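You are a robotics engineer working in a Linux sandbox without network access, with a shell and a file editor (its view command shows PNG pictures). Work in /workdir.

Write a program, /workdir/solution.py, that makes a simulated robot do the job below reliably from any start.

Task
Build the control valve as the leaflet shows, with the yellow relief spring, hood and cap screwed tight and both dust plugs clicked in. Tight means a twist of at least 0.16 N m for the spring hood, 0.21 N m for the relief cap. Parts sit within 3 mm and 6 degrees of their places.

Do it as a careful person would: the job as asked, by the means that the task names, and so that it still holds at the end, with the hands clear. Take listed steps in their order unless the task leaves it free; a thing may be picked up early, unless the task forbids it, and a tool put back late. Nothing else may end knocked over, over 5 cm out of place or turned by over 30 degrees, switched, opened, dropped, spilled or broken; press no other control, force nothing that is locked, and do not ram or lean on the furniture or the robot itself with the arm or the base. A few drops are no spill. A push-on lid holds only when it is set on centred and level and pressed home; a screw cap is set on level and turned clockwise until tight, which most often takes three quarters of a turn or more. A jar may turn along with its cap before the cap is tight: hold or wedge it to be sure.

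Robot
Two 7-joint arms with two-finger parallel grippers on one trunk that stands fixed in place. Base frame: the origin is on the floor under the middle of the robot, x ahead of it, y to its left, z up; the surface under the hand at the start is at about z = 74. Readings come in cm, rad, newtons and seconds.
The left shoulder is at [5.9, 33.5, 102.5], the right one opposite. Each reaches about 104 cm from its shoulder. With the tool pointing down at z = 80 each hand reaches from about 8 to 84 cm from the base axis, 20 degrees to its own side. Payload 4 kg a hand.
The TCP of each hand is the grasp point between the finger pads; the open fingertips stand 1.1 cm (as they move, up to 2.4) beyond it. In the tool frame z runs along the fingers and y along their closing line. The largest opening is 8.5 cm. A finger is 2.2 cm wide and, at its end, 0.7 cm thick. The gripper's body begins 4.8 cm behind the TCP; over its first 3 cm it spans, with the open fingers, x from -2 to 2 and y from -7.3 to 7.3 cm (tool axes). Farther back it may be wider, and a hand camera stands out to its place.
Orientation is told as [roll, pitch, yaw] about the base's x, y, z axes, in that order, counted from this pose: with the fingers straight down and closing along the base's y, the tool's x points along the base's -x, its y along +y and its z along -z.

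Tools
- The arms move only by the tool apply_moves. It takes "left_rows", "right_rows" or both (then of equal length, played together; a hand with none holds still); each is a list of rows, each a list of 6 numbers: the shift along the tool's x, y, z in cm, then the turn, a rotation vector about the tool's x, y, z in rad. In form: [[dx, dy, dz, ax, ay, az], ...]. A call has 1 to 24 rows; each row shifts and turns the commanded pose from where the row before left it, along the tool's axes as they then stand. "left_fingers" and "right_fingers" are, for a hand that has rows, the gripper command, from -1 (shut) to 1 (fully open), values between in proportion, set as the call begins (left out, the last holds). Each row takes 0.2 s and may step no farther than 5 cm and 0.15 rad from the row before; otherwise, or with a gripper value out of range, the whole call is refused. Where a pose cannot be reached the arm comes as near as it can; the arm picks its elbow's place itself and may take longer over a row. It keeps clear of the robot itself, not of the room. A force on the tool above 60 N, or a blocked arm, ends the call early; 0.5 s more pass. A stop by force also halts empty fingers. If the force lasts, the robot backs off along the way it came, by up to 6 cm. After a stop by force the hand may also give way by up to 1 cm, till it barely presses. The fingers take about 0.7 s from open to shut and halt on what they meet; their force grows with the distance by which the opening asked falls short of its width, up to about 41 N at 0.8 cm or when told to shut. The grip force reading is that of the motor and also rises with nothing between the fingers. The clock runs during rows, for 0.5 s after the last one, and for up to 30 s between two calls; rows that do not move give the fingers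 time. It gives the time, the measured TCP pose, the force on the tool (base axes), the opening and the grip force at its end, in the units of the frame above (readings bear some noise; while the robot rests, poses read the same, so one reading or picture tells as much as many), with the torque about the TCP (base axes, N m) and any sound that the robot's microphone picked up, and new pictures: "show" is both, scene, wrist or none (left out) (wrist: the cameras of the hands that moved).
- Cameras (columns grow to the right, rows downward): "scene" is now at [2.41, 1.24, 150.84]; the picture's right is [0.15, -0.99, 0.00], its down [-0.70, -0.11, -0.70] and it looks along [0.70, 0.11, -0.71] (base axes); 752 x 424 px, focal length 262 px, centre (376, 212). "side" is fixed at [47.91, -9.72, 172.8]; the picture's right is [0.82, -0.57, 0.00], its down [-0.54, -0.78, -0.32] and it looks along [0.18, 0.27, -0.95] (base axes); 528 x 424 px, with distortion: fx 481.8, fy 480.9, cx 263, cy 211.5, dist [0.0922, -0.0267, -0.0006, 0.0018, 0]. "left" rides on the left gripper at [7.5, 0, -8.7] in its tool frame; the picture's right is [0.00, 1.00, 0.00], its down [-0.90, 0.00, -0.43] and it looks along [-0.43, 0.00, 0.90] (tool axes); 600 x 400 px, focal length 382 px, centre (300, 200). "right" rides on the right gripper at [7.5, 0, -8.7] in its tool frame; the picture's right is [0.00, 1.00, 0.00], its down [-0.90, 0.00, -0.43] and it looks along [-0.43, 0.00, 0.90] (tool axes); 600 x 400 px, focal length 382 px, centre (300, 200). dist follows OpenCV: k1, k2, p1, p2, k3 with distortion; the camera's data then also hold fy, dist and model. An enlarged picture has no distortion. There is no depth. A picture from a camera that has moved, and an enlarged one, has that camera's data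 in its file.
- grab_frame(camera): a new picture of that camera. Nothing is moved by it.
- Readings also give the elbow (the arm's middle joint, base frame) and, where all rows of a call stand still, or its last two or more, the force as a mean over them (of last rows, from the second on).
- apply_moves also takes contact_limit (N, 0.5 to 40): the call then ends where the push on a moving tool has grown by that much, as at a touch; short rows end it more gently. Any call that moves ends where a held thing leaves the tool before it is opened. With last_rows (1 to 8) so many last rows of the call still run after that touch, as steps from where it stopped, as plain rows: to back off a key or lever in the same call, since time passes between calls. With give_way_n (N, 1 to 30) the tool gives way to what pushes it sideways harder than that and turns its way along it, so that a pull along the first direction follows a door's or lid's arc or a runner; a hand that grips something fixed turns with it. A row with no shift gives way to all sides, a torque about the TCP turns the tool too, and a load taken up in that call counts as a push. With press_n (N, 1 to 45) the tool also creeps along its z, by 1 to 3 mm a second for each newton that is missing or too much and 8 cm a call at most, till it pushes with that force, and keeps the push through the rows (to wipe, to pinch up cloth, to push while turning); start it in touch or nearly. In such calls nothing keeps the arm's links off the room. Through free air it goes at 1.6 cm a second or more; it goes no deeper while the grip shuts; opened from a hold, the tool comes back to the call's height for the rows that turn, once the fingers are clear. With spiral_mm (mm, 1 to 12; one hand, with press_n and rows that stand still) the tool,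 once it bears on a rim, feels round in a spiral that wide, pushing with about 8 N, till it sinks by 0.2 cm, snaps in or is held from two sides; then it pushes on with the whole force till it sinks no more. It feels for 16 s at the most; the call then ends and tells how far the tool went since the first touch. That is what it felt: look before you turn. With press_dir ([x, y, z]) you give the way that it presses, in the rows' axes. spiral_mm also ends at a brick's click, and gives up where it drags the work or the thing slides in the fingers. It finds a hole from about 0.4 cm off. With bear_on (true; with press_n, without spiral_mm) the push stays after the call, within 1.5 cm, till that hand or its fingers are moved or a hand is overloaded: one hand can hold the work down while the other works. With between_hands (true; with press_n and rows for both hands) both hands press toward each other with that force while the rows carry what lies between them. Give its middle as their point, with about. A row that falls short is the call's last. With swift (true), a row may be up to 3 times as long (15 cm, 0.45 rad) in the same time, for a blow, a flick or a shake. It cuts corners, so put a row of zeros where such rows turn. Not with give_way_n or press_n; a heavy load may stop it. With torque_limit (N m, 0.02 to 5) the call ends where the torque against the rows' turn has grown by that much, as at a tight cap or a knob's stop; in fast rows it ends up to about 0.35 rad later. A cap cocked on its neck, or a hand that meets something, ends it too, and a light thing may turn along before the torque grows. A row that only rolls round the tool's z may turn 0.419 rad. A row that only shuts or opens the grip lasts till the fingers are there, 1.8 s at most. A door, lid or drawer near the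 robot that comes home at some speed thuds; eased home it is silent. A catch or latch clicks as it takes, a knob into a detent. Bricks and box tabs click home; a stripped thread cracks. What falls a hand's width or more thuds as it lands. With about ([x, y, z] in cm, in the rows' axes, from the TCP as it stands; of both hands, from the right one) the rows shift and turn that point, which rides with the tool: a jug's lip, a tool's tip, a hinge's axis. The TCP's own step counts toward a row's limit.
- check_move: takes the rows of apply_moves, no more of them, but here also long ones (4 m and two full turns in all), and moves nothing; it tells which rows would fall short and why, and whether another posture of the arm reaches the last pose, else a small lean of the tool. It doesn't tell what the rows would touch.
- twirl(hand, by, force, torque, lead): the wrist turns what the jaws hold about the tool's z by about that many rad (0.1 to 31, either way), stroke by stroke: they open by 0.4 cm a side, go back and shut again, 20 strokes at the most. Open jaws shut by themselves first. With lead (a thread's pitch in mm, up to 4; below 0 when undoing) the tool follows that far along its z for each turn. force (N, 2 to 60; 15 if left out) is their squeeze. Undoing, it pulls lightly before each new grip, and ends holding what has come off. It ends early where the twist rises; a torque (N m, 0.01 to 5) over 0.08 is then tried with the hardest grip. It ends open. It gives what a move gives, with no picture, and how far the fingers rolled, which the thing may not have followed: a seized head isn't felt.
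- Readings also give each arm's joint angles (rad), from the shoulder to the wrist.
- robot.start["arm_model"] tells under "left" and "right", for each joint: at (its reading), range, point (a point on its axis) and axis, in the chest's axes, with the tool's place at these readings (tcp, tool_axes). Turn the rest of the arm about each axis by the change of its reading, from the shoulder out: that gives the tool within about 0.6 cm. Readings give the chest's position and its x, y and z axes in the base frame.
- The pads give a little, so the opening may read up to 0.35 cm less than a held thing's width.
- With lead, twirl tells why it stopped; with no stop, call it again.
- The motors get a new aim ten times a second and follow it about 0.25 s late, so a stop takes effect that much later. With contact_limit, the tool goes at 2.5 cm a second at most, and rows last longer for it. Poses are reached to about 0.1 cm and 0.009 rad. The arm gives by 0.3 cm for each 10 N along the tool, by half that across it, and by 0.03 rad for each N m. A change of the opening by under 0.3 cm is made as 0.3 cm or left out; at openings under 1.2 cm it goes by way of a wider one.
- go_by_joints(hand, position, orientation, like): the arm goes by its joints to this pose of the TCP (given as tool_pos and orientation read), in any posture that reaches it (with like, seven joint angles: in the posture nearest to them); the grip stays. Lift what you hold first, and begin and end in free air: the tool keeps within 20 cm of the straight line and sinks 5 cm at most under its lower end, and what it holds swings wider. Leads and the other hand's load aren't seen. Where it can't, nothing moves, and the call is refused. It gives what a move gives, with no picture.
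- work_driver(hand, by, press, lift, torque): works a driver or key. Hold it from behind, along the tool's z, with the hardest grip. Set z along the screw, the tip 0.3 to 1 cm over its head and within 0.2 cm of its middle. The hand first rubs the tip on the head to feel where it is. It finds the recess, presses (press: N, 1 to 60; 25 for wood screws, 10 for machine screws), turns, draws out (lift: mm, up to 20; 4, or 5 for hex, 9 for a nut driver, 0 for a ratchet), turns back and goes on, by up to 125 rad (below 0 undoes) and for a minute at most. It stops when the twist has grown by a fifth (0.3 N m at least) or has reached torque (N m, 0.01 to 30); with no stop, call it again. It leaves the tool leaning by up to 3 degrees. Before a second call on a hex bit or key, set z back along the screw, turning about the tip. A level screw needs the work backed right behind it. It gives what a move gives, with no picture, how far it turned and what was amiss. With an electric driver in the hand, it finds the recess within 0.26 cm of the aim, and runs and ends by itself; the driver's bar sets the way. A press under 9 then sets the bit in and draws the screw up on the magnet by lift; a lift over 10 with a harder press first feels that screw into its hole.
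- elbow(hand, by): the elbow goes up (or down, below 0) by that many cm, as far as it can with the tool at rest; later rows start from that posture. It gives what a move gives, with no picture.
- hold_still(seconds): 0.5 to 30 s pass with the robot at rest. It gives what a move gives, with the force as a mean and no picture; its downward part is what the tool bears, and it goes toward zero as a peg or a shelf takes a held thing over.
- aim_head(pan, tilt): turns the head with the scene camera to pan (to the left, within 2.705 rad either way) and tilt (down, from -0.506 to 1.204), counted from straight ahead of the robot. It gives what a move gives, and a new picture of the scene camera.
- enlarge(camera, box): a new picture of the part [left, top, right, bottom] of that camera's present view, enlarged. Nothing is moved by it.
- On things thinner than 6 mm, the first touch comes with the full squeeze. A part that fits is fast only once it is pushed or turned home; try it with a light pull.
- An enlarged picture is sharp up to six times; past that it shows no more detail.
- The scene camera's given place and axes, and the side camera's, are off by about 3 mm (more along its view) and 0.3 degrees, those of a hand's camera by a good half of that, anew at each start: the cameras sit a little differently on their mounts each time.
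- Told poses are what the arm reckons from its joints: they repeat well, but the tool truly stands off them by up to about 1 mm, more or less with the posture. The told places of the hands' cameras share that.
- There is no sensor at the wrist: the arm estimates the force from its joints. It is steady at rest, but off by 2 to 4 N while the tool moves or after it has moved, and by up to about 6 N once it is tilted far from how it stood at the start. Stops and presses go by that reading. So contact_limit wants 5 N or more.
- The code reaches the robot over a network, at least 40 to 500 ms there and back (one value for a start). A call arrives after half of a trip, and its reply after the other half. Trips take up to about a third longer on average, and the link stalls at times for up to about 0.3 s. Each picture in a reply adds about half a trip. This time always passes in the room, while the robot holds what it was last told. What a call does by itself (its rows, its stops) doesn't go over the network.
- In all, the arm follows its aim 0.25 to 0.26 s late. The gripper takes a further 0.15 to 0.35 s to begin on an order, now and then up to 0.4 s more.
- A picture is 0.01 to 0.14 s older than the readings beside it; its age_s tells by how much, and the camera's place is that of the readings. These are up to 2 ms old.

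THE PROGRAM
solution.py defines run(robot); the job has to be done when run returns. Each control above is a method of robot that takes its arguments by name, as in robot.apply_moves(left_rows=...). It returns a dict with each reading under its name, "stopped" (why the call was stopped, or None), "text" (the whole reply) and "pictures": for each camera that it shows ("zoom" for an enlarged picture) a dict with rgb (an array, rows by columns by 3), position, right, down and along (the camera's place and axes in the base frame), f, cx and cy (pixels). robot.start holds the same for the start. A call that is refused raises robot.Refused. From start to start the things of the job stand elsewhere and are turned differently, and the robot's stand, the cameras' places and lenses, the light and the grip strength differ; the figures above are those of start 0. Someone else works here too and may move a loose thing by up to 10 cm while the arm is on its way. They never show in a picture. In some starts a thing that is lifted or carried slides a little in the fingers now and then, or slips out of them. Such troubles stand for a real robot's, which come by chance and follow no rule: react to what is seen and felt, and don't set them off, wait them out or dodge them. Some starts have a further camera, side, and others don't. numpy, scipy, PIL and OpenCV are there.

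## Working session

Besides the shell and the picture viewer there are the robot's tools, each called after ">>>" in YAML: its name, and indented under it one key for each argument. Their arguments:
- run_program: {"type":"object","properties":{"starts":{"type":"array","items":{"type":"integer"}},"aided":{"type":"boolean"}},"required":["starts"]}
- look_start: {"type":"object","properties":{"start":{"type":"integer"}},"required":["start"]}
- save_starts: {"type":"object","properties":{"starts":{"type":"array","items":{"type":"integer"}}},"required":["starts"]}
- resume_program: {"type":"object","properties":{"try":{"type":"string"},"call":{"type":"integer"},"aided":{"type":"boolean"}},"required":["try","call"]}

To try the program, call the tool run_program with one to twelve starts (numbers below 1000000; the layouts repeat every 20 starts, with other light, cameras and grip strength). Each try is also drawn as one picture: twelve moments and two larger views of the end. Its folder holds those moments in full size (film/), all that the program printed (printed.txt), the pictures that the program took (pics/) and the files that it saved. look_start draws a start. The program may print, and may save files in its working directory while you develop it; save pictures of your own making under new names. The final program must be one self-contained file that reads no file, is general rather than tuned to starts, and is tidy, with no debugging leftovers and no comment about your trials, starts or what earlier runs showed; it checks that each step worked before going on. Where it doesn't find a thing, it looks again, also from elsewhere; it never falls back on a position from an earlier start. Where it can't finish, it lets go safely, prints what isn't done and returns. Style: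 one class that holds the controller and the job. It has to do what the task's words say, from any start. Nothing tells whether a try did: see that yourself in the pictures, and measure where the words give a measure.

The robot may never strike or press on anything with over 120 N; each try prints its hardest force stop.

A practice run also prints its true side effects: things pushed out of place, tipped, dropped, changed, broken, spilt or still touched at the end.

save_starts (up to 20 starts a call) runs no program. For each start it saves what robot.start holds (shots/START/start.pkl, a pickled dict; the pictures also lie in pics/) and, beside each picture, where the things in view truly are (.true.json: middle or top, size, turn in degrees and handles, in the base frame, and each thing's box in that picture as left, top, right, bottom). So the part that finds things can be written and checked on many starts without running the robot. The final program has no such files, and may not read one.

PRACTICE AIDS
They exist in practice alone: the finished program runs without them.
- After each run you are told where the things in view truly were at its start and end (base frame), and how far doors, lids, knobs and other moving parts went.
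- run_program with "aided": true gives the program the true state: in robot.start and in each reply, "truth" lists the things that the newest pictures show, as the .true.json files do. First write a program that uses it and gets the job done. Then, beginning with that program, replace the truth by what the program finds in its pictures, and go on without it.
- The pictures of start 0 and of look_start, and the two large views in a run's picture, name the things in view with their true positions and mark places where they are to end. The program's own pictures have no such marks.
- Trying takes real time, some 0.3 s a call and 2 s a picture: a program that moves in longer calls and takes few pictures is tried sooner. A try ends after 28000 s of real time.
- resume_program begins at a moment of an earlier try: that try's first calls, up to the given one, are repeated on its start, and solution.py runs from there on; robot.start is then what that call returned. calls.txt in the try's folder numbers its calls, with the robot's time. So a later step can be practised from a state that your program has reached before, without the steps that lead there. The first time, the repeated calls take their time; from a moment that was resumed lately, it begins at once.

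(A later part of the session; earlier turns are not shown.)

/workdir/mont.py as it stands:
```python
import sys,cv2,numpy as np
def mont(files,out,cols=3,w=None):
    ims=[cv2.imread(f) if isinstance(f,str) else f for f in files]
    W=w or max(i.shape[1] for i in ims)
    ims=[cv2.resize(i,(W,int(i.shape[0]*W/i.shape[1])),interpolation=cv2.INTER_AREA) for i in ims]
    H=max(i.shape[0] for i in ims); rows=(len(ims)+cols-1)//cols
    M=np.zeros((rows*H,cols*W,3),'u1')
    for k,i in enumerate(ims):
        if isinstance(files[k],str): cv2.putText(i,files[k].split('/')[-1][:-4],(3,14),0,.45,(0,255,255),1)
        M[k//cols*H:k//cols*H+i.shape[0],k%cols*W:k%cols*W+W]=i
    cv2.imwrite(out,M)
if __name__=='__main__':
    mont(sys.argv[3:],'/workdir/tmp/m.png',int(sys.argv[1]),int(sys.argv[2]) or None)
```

>>> run_program:
  starts: [1,4]
  aided: true

```text
start 1: the program ran to its end; ended at 610 s after 288 calls; force stops 0; side effects: cv relief is still touched; picture: runs/011_start1/film.png
truly, at the start (base frame, cm): valve spool middle [74.5, 27.3, 80.0], turned -79.0 degrees; spring collar middle [67.6, 26.0, 76.8], turned -79.0 degrees; centring spring middle [73.5, 32.7, 77.6], turned -79.0 degrees; spring collar middle [66.6, 31.4, 76.8], turned -79.0 degrees; relief poppet middle [84.9, 3.9, 76.1], turned 92.0 degrees; yellow relief spring middle [75.8, -25.9, 77.9], turned -98.0 degrees; copper washer middle [70.4, -14.1, 77.3], turned -98.0 degrees; spring hood middle [71.7, 38.1, 79.3], turned -79.0 degrees; relief cap middle [69.6, -19.5, 78.2], turned -98.0 degrees; red dust plug middle [65.6, 36.9, 77.3], turned -79.0 degrees; blue dust plug middle [68.8, -24.9, 77.3], turned -98.0 degrees; spool parts board middle [69.8, 32.0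, 75.8], turned -79.0 degrees
truly, at the end (base frame, cm): valve spool middle [71.0, 8.2, 81.1], turned -98.0 degrees; spring collar middle [71.0, 8.2, 82.8], turned -79.0 degrees; centring spring middle [71.0, 8.2, 84.4], turned -168.0 degrees; spring collar middle [71.0, 8.2, 86.0], turned -108.0 degrees; relief poppet middle [71.0, 1.8, 82.3], turned 78.0 degrees; yellow relief spring middle [71.2, 1.8, 86.7], turned -69.0 degrees; copper washer middle [70.4, -14.1, 77.3], turned -98.0 degrees; spring hood middle [71.0, 8.2, 84.3], turned -79.0 degrees; relief cap middle [69.6, -19.5, 78.2], turned -98.0 degrees; red dust plug middle [65.6, 36.9, 77.3], turned -79.0 degrees; blue dust plug middle [68.8, -24.9, 77.3], turned -98.0 degrees; green relief spring middle [76.5, -20.5, 77.9], turned -98.0 degrees; relief parts board middle [72.8, -20.0, 75.9], turned -98.0 degrees; leaflet middle [101.8, 5.7, 87.3], turned -94.0 degrees; spool parts board middle [69.8, 32.0, 75.8], turned -79.0 degrees

start 4: the program ran to its end; ended at 511 s after 229 calls; force stops 0; side effects: cv poppet is still touched; picture: runs/011_start4/film.png
truly, at the start (base frame, cm): valve spool middle [72.2, 26.4, 80.0], turned -61.0 degrees; spring collar middle [66.1, 22.9, 76.8], turned -61.0 degrees; centring spring middle [69.5, 31.1, 77.6], turned -61.0 degrees; spring collar middle [63.4, 27.7, 76.8], turned -61.0 degrees; relief poppet middle [53.9, -8.2, 76.1], turned 141.0 degrees; yellow relief spring middle [61.6, -25.1, 77.9], turned -103.0 degrees; copper washer middle [57.3, -12.7, 77.3], turned -103.0 degrees; spring hood middle [66.1, 35.6, 79.3], turned -61.0 degrees; relief cap middle [56.1, -18.1, 78.2], turned -103.0 degrees; red dust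 plug middle [60.7, 32.6, 77.3], turned -61.0 degrees; blue dust plug middle [54.8, -23.5, 77.3], turned -103.0 degrees; green relief spring middle [62.9, -19.7, 77.9], turned -103.0 degrees; relief parts board middle [59.2, -18.8, 75.9], turned -103.0 degrees; spool parts board middle [66.2, 29.3, 75.8], turned -61.0 degrees
truly, at the end (base frame, cm): valve spool middle [71.0, 8.2, 81.1], turned -75.0 degrees; spring collar middle [71.0, 8.2, 82.8], turned -74.0 degrees; centring spring middle [70.9, 8.2, 84.4], turned -30.0 degrees; spring collar middle [71.0, 8.2, 86.0], turned -83.0 degrees; relief poppet middle [68.1, -0.3, 90.6], turned 148.0 degrees; yellow relief spring middle [61.6, -25.1, 77.9], turned -103.0 degrees; copper washer middle [57.3, -12.7, 77.3], turned -103.0 degrees; spring hood middle [71.0, 8.2, 84.3], turned -62.0 degrees; relief cap middle [56.1, -18.1, 78.2], turned -103.0 degrees; red dust plug middle [60.7, 32.6, 77.3], turned -61.0 degrees; blue dust plug middle [54.8, -23.5, 77.3], turned -103.0 degrees; green relief spring middle [62.9, -19.7, 77.9], turned -103.0 degrees; relief parts board middle [59.2, -18.8, 75.9], turned -103.0 degrees; leaflet middle [96.9, -7.8, 87.3], turned -72.0 degrees; spool parts board middle [66.2, 29.3, 75.8], turned -61.0 degrees
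```

```bash
cd /workdir; cut -c1-170 runs/011_start1/log.txt | grep -v "stroke hood .* True"; cat runs/011_start1/printed.txt | tail
```

```text
[17.6] calib True [0.0, -0.02, 0.02] 0.03
[19.4] calib True [0.06, 0.09, 0.44] -0.02
[27.8] rough body [71.12, 4.91]
[29.9] body 0.98 0.98 [71.05, 4.89, 81.41] [1.0, 0.0, 0.0]
[42.3] loose [('collar', [67.6, 26.0, 76.4]), ('collar', [66.6, 31.4, 76.4]), ('hood', [71.7, 38.1, 76.4]), ('red plug', [65.6, 36.9, 76.4]), ('blue plug', [68.8, -24.9, 
[42.3] CHECKPOINT 0
[42.3] == spool 0.01 left 0.33
[47.2] pick spool left 0.33 -7.5 [74.57, 27.23, 74.5] [0.07, -0.07, 0.0] 0.95   T [([74.5, 27.3, 80.0], 0, [74.5, 85.5], -79.0)]
[53.4] grip 1.01 [-1.3, -3.2, 0.0] [0.02, 0.04, -0.0]
[58.2] held spool [-0.01, -0.01, 0.02] 0.3 0.75 1.01   T [([67.8, 9.5, 89.3], 0, [83.8, 94.8], -94.0)]
[58.2] body 0.99 [-0.0, -0.02, 0.0] -22.5
[60.2] held spool [-0.03, 0.01, 0.03] -0.06 0.87 1.01   T [([71.1, 8.1, 88.7], 0, [83.1, 94.2], -94.0)]
[66.2]    ! apply_moves stopped in row 18 (left hand): the force on the tool changed by as much as was asked; the commanded pose now lies on the row's line, as far along 
[66.2] inserted spool [0.03, 0.02, -1.61] -5.8 [1.1, -1.3, 1.5]   T [([71.1, 8.1, 88.7], 0, [83.1, 94.2], -94.0)]
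[68.1]    ! apply_moves stopped in row 6 (left hand): the force on the tool changed by as much as was asked; the commanded pose now lies on the row's line, as far along a
[68.1] inserted spool [-0.02, 0.03, -1.88] -5.8 [-1.6, 2.1, -0.2]   T [([71.1, 8.1, 88.7], 0, [83.1, 94.2], -94.0)]
[70.8] held spool [-0.09, -0.01, -0.0] -0.48 0.89 1.01   T [([71.1, 8.1, 88.7], 1, [83.1, 94.2], -96.0)]
[78.4]    ! apply_moves stopped in row 19 (left hand): the force on the tool changed by as much as was asked; the commanded pose now lies on the row's line, as far along 
[78.4] inserted spool [0.07, -0.0, -1.85] -5.8 [-1.8, -0.6, 0.8]   T [([71.1, 8.1, 88.7], 1, [83.1, 94.2], -96.0)]
[80.5]    ! apply_moves stopped in row 7 (left hand): the force on the tool changed by as much as was asked; the commanded pose now lies on the row's line, as far along a
[80.5] inserted spool [0.07, 0.0, -2.09] -5.8 [-1.7, 0.3, 0.3]   T [([71.1, 8.1, 88.7], 1, [83.1, 94.2], -96.0)]
[83.1] held spool [-0.08, -0.02, -0.11] -0.84 0.86 1.01   T [([71.0, 8.1, 88.7], 1, [83.2, 94.2], -96.0)]
[91.0]    ! apply_moves stopped in row 5 (left hand): the force on the tool changed by as much as was asked; the commanded pose now lies on the row's line, as far along a
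[91.0] inserted spool [0.03, 0.06, -2.53] -5.8 [-2.6, 1.5, 0.2]   T [([71.0, 8.1, 88.7], 1, [83.2, 94.2], -96.0)]
[95.3] inserted spool [-0.03, 0.08, -5.8] -5.8 [-2.1, 2.9, 2.0]   T [([71.0, 8.1, 88.7], 1, [83.2, 94.2], -96.0)]
[98.9] after [([71.0, 8.2, 81.1], 0, [75.6, 86.6], -98.0)]
[98.9] CHECKPOINT 1
[98.9] == collar 0.04 left 0.33
[104.0] pick collar left 0.33 -22.5 [67.68, 25.93, 76.4] [0.08, -0.07, 0.0] 0.9   T [([67.6, 26.0, 76.8], 0, [76.4, 77.2], -79.0), ([66.6, 31.4, 76.8], 0, [76.4, 77.2], -
[109.2] grip 2.28 [-1.1, -0.4, -0.5] [-0.01, -0.06, -0.09]
[114.0] held collar [-0.11, 0.0, 0.12] -2.36 0.93 2.28   T [([67.9, 9.4, 88.2], 0, [87.8, 88.6], -79.0), ([66.6, 31.4, 76.8], 0, [76.4, 77.2], -79.0)]
[114.0] body 0.98 [-0.01, 0.02, 0.0] -22.5
[116.0] held collar [0.01, -0.01, -0.03] -1.37 0.92 2.28   T [([71.1, 8.1, 87.8], 0, [87.4, 88.2], -79.0), ([66.6, 31.4, 76.8], 0, [76.4, 77.2], -79.0)]
[121.1]    ! apply_moves stopped in row 6 (left hand): the force on the tool changed by as much as was asked; the commanded pose now lies on the row's line, as far along 
[121.1] inserted collar [-0.01, -0.0, 4.92] 1.0 [-1.1, -2.0, 1.3]   T [([71.1, 8.1, 87.8], 0, [87.4, 88.2], -79.0), ([66.6, 31.4, 76.8], 0, [76.4, 77.2], -79.0)]
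[122.5] held collar [-0.01, -0.0, -0.01] -1.56 0.89 2.28   T [([71.1, 8.1, 87.8], 0, [87.4, 88.2], -79.0), ([66.6, 31.4, 76.8], 0, [76.4, 77.2], -79.0)]
[129.8] inserted collar [-0.1, 0.04, 0.88] 1.0 [-1.0, -1.0, -0.4]   T [([71.1, 8.1, 87.8], 0, [87.4, 88.2], -79.0), ([66.6, 31.4, 76.8], 0, [76.4, 77.2], -79.0)]
[132.9] after [([71.0, 8.2, 82.8], 0, [82.4, 83.2], -79.0), ([66.6, 31.4, 76.8], 0, [76.4, 77.2], -79.0)]
[132.9] CHECKPOINT 2
[132.9] == centring spring 0.77 left 0.33
[139.8] pick centring spring left 0.33 67.5 [73.57, 32.67, 76.4] [0.07, -0.03, 0.0] 0.83   T [([73.5, 32.7, 77.6], 0, [76.4, 78.8], -79.0)]
[145.5] grip 1.63 [0.1, 0.2, 0.6] [0.02, 0.04, -0.03]
[152.2] held centring spring [-0.09, -0.01, -0.05] -3.91 0.91 1.63   T [([67.8, 9.5, 89.0], 0, [87.8, 90.2], -169.0)]
[152.2] body 0.97 [0.01, -0.0, 0.0] -22.5
[154.3] held centring spring [-0.1, -0.01, 0.0] -3.55 0.86 1.63   T [([71.1, 8.1, 88.4], 0, [87.2, 89.6], -169.0)]
[160.7] inserted centring spring [0.05, -0.02, 1.83] 1.8 [-3.2, 1.5, 3.4]   T [([71.1, 8.1, 88.4], 0, [87.2, 89.6], -169.0)]
[163.6] after [([71.1, 8.1, 84.4], 0, [83.2, 85.6], -169.0)]
[163.6] CHECKPOINT 3
[163.6] == collar 0.23 left 0.33
[168.9] pick collar left 0.33 7.5 [66.68, 31.32, 76.4] [0.08, -0.08, 0.0] 0.92   T [([71.0, 8.2, 82.8], 0, [82.4, 83.2], -79.0), ([66.6, 31.4, 76.8], 0, [76.4, 77.2], -79
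[174.3] grip 2.28 [0.6, 1.1, 1.7] [-0.01, -0.03, -0.03]
[179.4] held collar [-0.12, 0.01, 0.14] -2.31 0.91 2.28   T [([71.0, 8.2, 82.8], 0, [82.4, 83.2], -79.0), ([67.9, 9.4, 88.3], 1, [87.9, 88.7], -109.0)]
[179.4] body 0.97 [-0.01, -0.0, 0.0] -22.5
[181.4] held collar [-0.01, -0.01, -0.0] -1.75 0.93 2.28   T [([71.0, 8.2, 82.8], 0, [82.4, 83.2], -79.0), ([71.1, 8.1, 87.9], 0, [87.5, 88.3], -109.0)]
[186.9] inserted collar [-0.01, 0.02, 4.17] 4.2 [-2.5, 0.8, 2.2]   T [([71.0, 8.2, 82.8], 0, [82.4, 83.2], -79.0), ([71.1, 8.1, 87.9], 0, [87.5, 88.3], -109.0)]
[189.4] after [([71.0, 8.2, 82.8], 0, [82.4, 83.2], -79.0), ([71.0, 8.2, 86.0], 0, [85.6, 86.4], -108.0)]
[189.4] CHECKPOINT 4
[189.4] == hood 0.16 left 0.33
[194.7] pick hood left 0.33 7.5 [71.75, 37.99, 76.4] [0.05, -0.11, 0.0] 0.81   T [([71.7, 38.1, 79.3], 0, [76.4, 82.2], -79.0)]
[201.5] grip 3.69 [-0.6, 1.8, -2.0] [-0.03, 0.02, -0.05]
[207.2] held hood [-0.04, 0.0, 0.07] 0.35 0.86 3.69   T [([67.6, 7.7, 90.8], 0, [87.9, 93.7], -79.0)]
[207.2] body 0.98 [-0.01, 0.02, 0.0] 7.5
[209.4] held hood [-0.02, -0.01, 0.05] 0.22 0.93 3.69   T [([71.0, 8.1, 90.3], 0, [87.4, 93.2], -79.0)]
[218.4]    ! apply_moves stopped in row 14 (left hand): the force on the tool changed by as much as was asked; the commanded pose now lies on the row's line, as far along
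[218.4] inserted hood [-0.06, 0.02, 0.47] 0.0 [0.7, 0.5, 1.6]   T [([71.0, 8.1, 90.3], 0, [87.4, 93.2], -79.0)]
[494.8]    ! apply_moves stopped in row 7 (left hand): the torque grew by the amount asked; the commanded pose is now the measured one []
[494.8] stroke hood 24 False 13.34 [0.3, 1.0, 2.1] 3.65
[500.8]    ! apply_moves stopped in row 3 (left hand): the torque grew by the amount asked; the commanded pose is now the measured one []
[500.8] stroke hood 25 False 1.2 [1.0, -1.0, 1.1] 3.65
[506.9]    ! apply_moves stopped in row 3 (left hand): the torque grew by the amount asked; the commanded pose is now the measured one []
[506.9] stroke hood 26 False 0.69 [0.6, 1.3, 0.8] 3.65
[506.9] tight True
[509.8] after [([71.0, 8.2, 84.3], 0, [81.4, 87.2], -79.0)]
[509.8] CHECKPOINT 5
[509.8] == poppet 0.98 right 0.7
[522.2] pick poppet right 0.7 37.5 [85.04, 3.9, 74.0] [0.14, 0.0, 0.0] 0.89   T [([84.9, 3.9, 76.1], 0, [74.0, 78.2], 92.0)]
[529.2] grip 0.61 [-0.3, -0.3, 0.8] [0.0, -0.06, 0.04]
[534.1] held poppet [0.72, 0.01, 0.69] 7.53 0.46 0.61   T [([67.8, -0.2, 90.6], 0, [88.5, 92.7], 85.0)]
[534.1] body 0.93 [0.11, 0.05, 0.0] 30.0
[536.3] held poppet [-0.69, -0.0, -0.8] -7.12 0.7 0.61   T [([70.4, 1.3, 85.5], 7, [83.3, 87.7], 85.0)]
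[545.2]    ! apply_moves stopped in row 16 (right hand): the force on the tool changed by as much as was asked; the commanded pose now lies on the row's line, as far alon
[545.2] inserted poppet [0.02, 0.09, -1.07] -1.3 [-1.5, 0.3, 2.8]   T [([70.4, 1.3, 85.5], 7, [83.3, 87.7], 85.0)]
[548.5] after [([71.0, 1.8, 82.3], 0, [80.2, 84.4], 84.0)]
[548.5] CHECKPOINT 6
[548.5] == relief spring 0.02 right 0.33
[553.8] pick relief spring right 0.33 7.5 [75.85, -25.92, 76.4] [0.05, -0.02, 0.0] 0.98   T [([75.8, -25.9, 77.9], 0, [76.4, 79.4], -98.0)]
[559.7] grip 1.08 [0.0, 0.3, 2.3] [-0.02, 0.01, 0.0]
[565.3] held relief spring [-0.31, 0.01, -0.17] -2.4 0.57 1.08   T [([68.3, -0.5, 89.9], 0, [88.4, 91.4], -69.0)]
[565.3] body 0.97 [-0.01, 0.02, 0.0] 37.5
[567.5] held relief spring [0.14, 0.02, 0.23] -0.03 0.73 1.08   T [([71.3, 1.9, 86.4], 0, [84.9, 87.9], -69.0)]
[574.2]    ! apply_moves stopped in row 14 (right hand): the force on the tool changed by as much as was asked; the commanded pose now lies on the row's line, as far alon
[574.2] inserted relief spring [-0.04, -0.03, 1.01] 0.2 [-2.0, -0.9, 2.7]   T [([71.3, 1.9, 86.4], 0, [84.9, 87.9], -69.0)]
[576.5] held relief spring [-0.02, -0.01, 0.04] 0.33 0.68 1.08   T [([71.2, 1.8, 86.6], 0, [85.1, 88.1], -69.0)]
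[580.2]    ! apply_moves stopped in row 7 (right hand): the force on the tool changed by as much as was asked; the commanded pose now lies on the row's line, as far along
[580.2] inserted relief spring [0.1, 0.09, 2.83] 0.2 [0.1, -0.4, 0.3]   T [([71.2, 1.8, 86.6], 0, [85.1, 88.1], -69.0)]
[581.6] held relief spring [-0.05, 0.0, 0.03] -0.53 0.69 1.08   T [([71.0, 1.7, 86.7], 1, [85.2, 88.2], -69.0)]
[587.2]    ! apply_moves stopped in row 16 (right hand): the force on the tool changed by as much as was asked; the commanded pose now lies on the row's line, as far alon
[587.2] inserted relief spring [-0.06, -0.0, 0.93] 0.2 [-0.5, -1.2, 2.3]   T [([71.0, 1.7, 86.7], 1, [85.2, 88.2], -69.0)]
[589.5] held relief spring [-0.02, 0.0, 0.01] -0.39 0.72 1.08   T [([71.2, 1.8, 86.7], 0, [85.2, 88.2], -69.0)]
[595.0]    ! apply_moves stopped in row 15 (right hand): the force on the tool changed by as much as was asked; the commanded pose now lies on the row's line, as far alon
[595.0] inserted relief spring [-0.05, -0.02, 0.92] 0.2 [-0.3, 0.0, 2.6]   T [([71.2, 1.8, 86.7], 0, [85.2, 88.2], -69.0)]
[597.2] held relief spring [0.0, -0.0, -0.02] -0.45 0.71 1.08   T [([71.2, 1.9, 86.8], 1, [85.3, 88.3], -69.0)]
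[607.3]    ! apply_moves stopped in row 16 (right hand): the force on the tool changed by as much as was asked; the commanded pose now lies on the row's line, as far alon
[607.3] inserted relief spring [-0.04, -0.02, 0.94] 0.2 [-1.4, -1.8, 0.0]   T [([71.2, 1.9, 86.8], 1, [85.3, 88.3], -69.0)]
[609.6] FAILED relief spring [([71.2, 1.8, 86.7], 1, [85.2, 88.2], -69.0)]
```

```bash
cd /workdir && cut -c1-170 runs/011_start4/log.txt | grep -v "stroke hood .* True" | grep -v " ! " | tail -42; ls runs/011_start1/v*; ls runs/011_start4/v*; ls -la --time-style=full-iso runs/011_start1/cp_0.pkl runs/011_start1/log.txt runs/011_start4/cp_0.pkl runs/011_start4/log.txt
```

```text
[93.6] held collar [-0.14, -0.01, 0.14] -3.12 0.9 2.28   T [([67.8, 9.5, 88.3], 0, [87.9, 88.7], -75.0), ([63.4, 27.7, 76.8], 0, [76.4, 77.2], -61.0)]
[93.6] body 0.97 [-0.02, 0.02, 0.0] -22.5
[95.8] held collar [0.02, 0.0, -0.06] -1.44 0.92 2.28   T [([71.0, 8.2, 87.9], 0, [87.5, 88.3], -75.0), ([63.4, 27.7, 76.8], 0, [76.4, 77.2], -61.0)]
[103.3] inserted collar [0.06, -0.0, 0.95] 1.0 [-3.8, 0.5, 2.4]   T [([71.0, 8.2, 87.9], 0, [87.5, 88.3], -75.0), ([63.4, 27.7, 76.8], 0, [76.4, 77.2], -61.0)]
[106.3] after [([71.0, 8.2, 82.8], 0, [82.4, 83.2], -74.0), ([63.4, 27.7, 76.8], 0, [76.4, 77.2], -61.0)]
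[106.3] CHECKPOINT 2
[106.3] == centring spring 1.25 left 0.25
[111.7] pick centring spring left 0.25 -52.5 [69.49, 31.14, 76.4] [-0.01, 0.04, 0.0] 0.82   T [([69.5, 31.1, 77.6], 0, [76.4, 78.8], -61.0)]
[117.8] grip 1.63 [-0.8, -0.1, 2.0] [-0.05, 0.01, -0.01]
[123.0] held centring spring [-0.1, -0.01, -0.0] -4.32 0.86 1.63   T [([67.8, 9.5, 89.1], 0, [87.9, 90.3], -30.0)]
[123.0] body 0.98 [0.01, 0.0, 0.0] -22.5
[125.2] held centring spring [0.05, 0.0, -0.18] -3.87 0.81 1.63   T [([71.0, 8.2, 88.5], 0, [87.3, 89.7], -30.0)]
[131.9] inserted centring spring [-0.01, -0.02, 1.97] 1.8 [-2.5, 0.2, 3.0]   T [([71.0, 8.2, 88.5], 0, [87.3, 89.7], -30.0)]
[135.3] after [([70.9, 8.2, 84.4], 0, [83.2, 85.6], -30.0)]
[135.3] CHECKPOINT 3
[135.3] == collar 0.31 left 0.33
[140.7] pick collar left 0.33 0.0 [63.45, 27.68, 76.4] [0.05, -0.02, 0.0] 0.78   T [([71.0, 8.2, 82.8], 0, [82.4, 83.2], -74.0), ([63.4, 27.7, 76.8], 0, [76.4, 77.2], -61
[147.8] grip 2.28 [-1.9, -0.3, 0.8] [0.01, 0.04, -0.04]
[152.8] held collar [-0.15, -0.0, 0.16] -2.28 0.9 2.28   T [([71.0, 8.2, 82.8], 0, [82.4, 83.2], -74.0), ([67.7, 9.6, 88.3], 0, [87.8, 88.7], -83.0)]
[152.8] body 0.97 [-0.0, -0.03, 0.0] -22.5
[155.1] held collar [0.01, -0.0, -0.03] -1.27 0.92 2.28   T [([71.0, 8.2, 82.8], 0, [82.4, 83.2], -74.0), ([71.1, 8.2, 87.9], 0, [87.5, 88.3], -83.0)]
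[159.3] inserted collar [0.03, -0.01, 4.13] 4.2 [-1.2, 0.3, 1.4]   T [([71.0, 8.2, 82.8], 0, [82.4, 83.2], -74.0), ([71.1, 8.2, 87.9], 0, [87.5, 88.3], -83.0)]
[162.1] after [([71.0, 8.2, 82.8], 0, [82.4, 83.2], -74.0), ([71.0, 8.2, 86.0], 0, [85.6, 86.4], -83.0)]
[162.1] CHECKPOINT 4
[162.1] == hood 0.15 left 0.33
[167.7] pick hood left 0.33 0.0 [66.1, 35.62, 76.4] [-0.0, 0.02, 0.0] 0.67   T [([66.1, 35.6, 79.3], 0, [76.4, 82.2], -61.0)]
[174.6] grip 3.67 [-1.6, 1.0, 1.2] [-0.06, -0.01, -0.08]
[180.3] held hood [-0.1, 0.0, 0.09] 0.18 0.89 3.67   T [([67.5, 7.7, 90.8], 0, [87.8, 93.7], -53.0)]
[180.3] body 0.97 [0.01, -0.02, 0.0] 7.5
[182.5] held hood [-0.03, -0.01, 0.07] 0.15 0.91 3.67   T [([71.0, 8.1, 90.3], 0, [87.4, 93.2], -53.0)]
[192.8] inserted hood [0.17, -0.05, 0.86] 0.0 [-2.9, 1.2, 3.0]   T [([71.0, 8.1, 90.3], 0, [87.4, 93.2], -53.0)]
[472.1] stroke hood 24 False 25.69 [-1.6, 0.8, 1.0] 3.64
[478.4] stroke hood 25 False 0.8 [-1.0, 1.2, 1.5] 3.64
[484.8] stroke hood 26 False 2.1 [-1.4, 1.3, 0.0] 3.64
[484.8] tight True
[487.6] after [([71.0, 8.2, 84.3], 0, [81.4, 87.2], -62.0)]
[487.6] CHECKPOINT 5
[487.6] == poppet 0.02 right 0.33
[498.0] pick poppet right 0.33 30.0 [53.93, -8.23, 74.0] [0.03, -0.03, 0.0] 0.81   T [([53.9, -8.2, 76.1], 0, [74.0, 78.2], 141.0)]
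[505.5] grip 0.61 [0.8, -0.4, 0.4] [0.06, 0.0, -0.04]
[510.5] held poppet [-0.59, 0.03, -0.17] -1.07 0.4 0.61   T [([68.1, -0.3, 90.6], 0, [88.5, 92.7], 148.0)]
[510.5] FAILED poppet [([68.1, -0.3, 90.6], 0, [88.5, 92.7], 148.0)]
runs/011_start1/v001.png
runs/011_start1/v002.png
runs/011_start1/v005.png
runs/011_start1/v007.png
runs/011_start1/v008.png
runs/011_start1/v009.png
runs/011_start1/v010.png
runs/011_start1/v011.png
runs/011_start1/v013.png
runs/011_start1/v014.png
runs/011_start1/v015.png
runs/011_start1/v016.png
runs/011_start1/v018.png
runs/011_start1/v019.png
runs/011_start1/v020.png
runs/011_start1/v022.png
runs/011_start1/v023.png
runs/011_start1/v024.png
runs/011_start1/v026.png
runs/011_start1/v027.png
runs/011_start1/v028.png
runs/011_start1/v030.png
runs/011_start1/v031.png
runs/011_start1/v032.png
runs/011_start1/v034.png
runs/011_start1/v035.png
runs/011_start1/v036.png
runs/011_start1/v037.png
runs/011_start1/v038.png
runs/011_start1/v039.png
runs/011_start1/v040.png
runs/011_start4/v001.png
runs/011_start4/v002.png
runs/011_start4/v005.png
runs/011_start4/v007.png
runs/011_start4/v008.png
runs/011_start4/v009.png
runs/011_start4/v011.png
runs/011_start4/v012.png
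runs/011_start4/v013.png
runs/011_start4/v015.png
runs/011_start4/v016.png
runs/011_start4/v017.png
runs/011_start4/v019.png
runs/011_start4/v020.png
runs/011_start4/v021.png
runs/011_start4/v023.png
runs/011_start4/v024.png
runs/011_start4/v025.png
runs/011_start4/v027.png
runs/011_start4/v028.png
-rw-r--r-- 1 agent agent  5595 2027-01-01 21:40:46.989369696 +0000 runs/011_start1/cp_0.pkl
-rw-r--r-- 1 agent agent 12118 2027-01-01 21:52:07.999129381 +0000 runs/011_start1/log.txt
-rw-r--r-- 1 agent agent  5558 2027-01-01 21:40:46.843161971 +0000 runs/011_start4/cp_0.pkl
-rw-r--r-- 1 agent agent  7242 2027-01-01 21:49:22.199122388 +0000 runs/011_start4/log.txt
```

```bash
cd /workdir && python mont.py 3 600 runs/011_start1/v03[0-2].png runs/011_start1/v03[4-6].png runs/011_start4/v02[78].png runs/011_start1/v020.png
```

```text
(no output)
```

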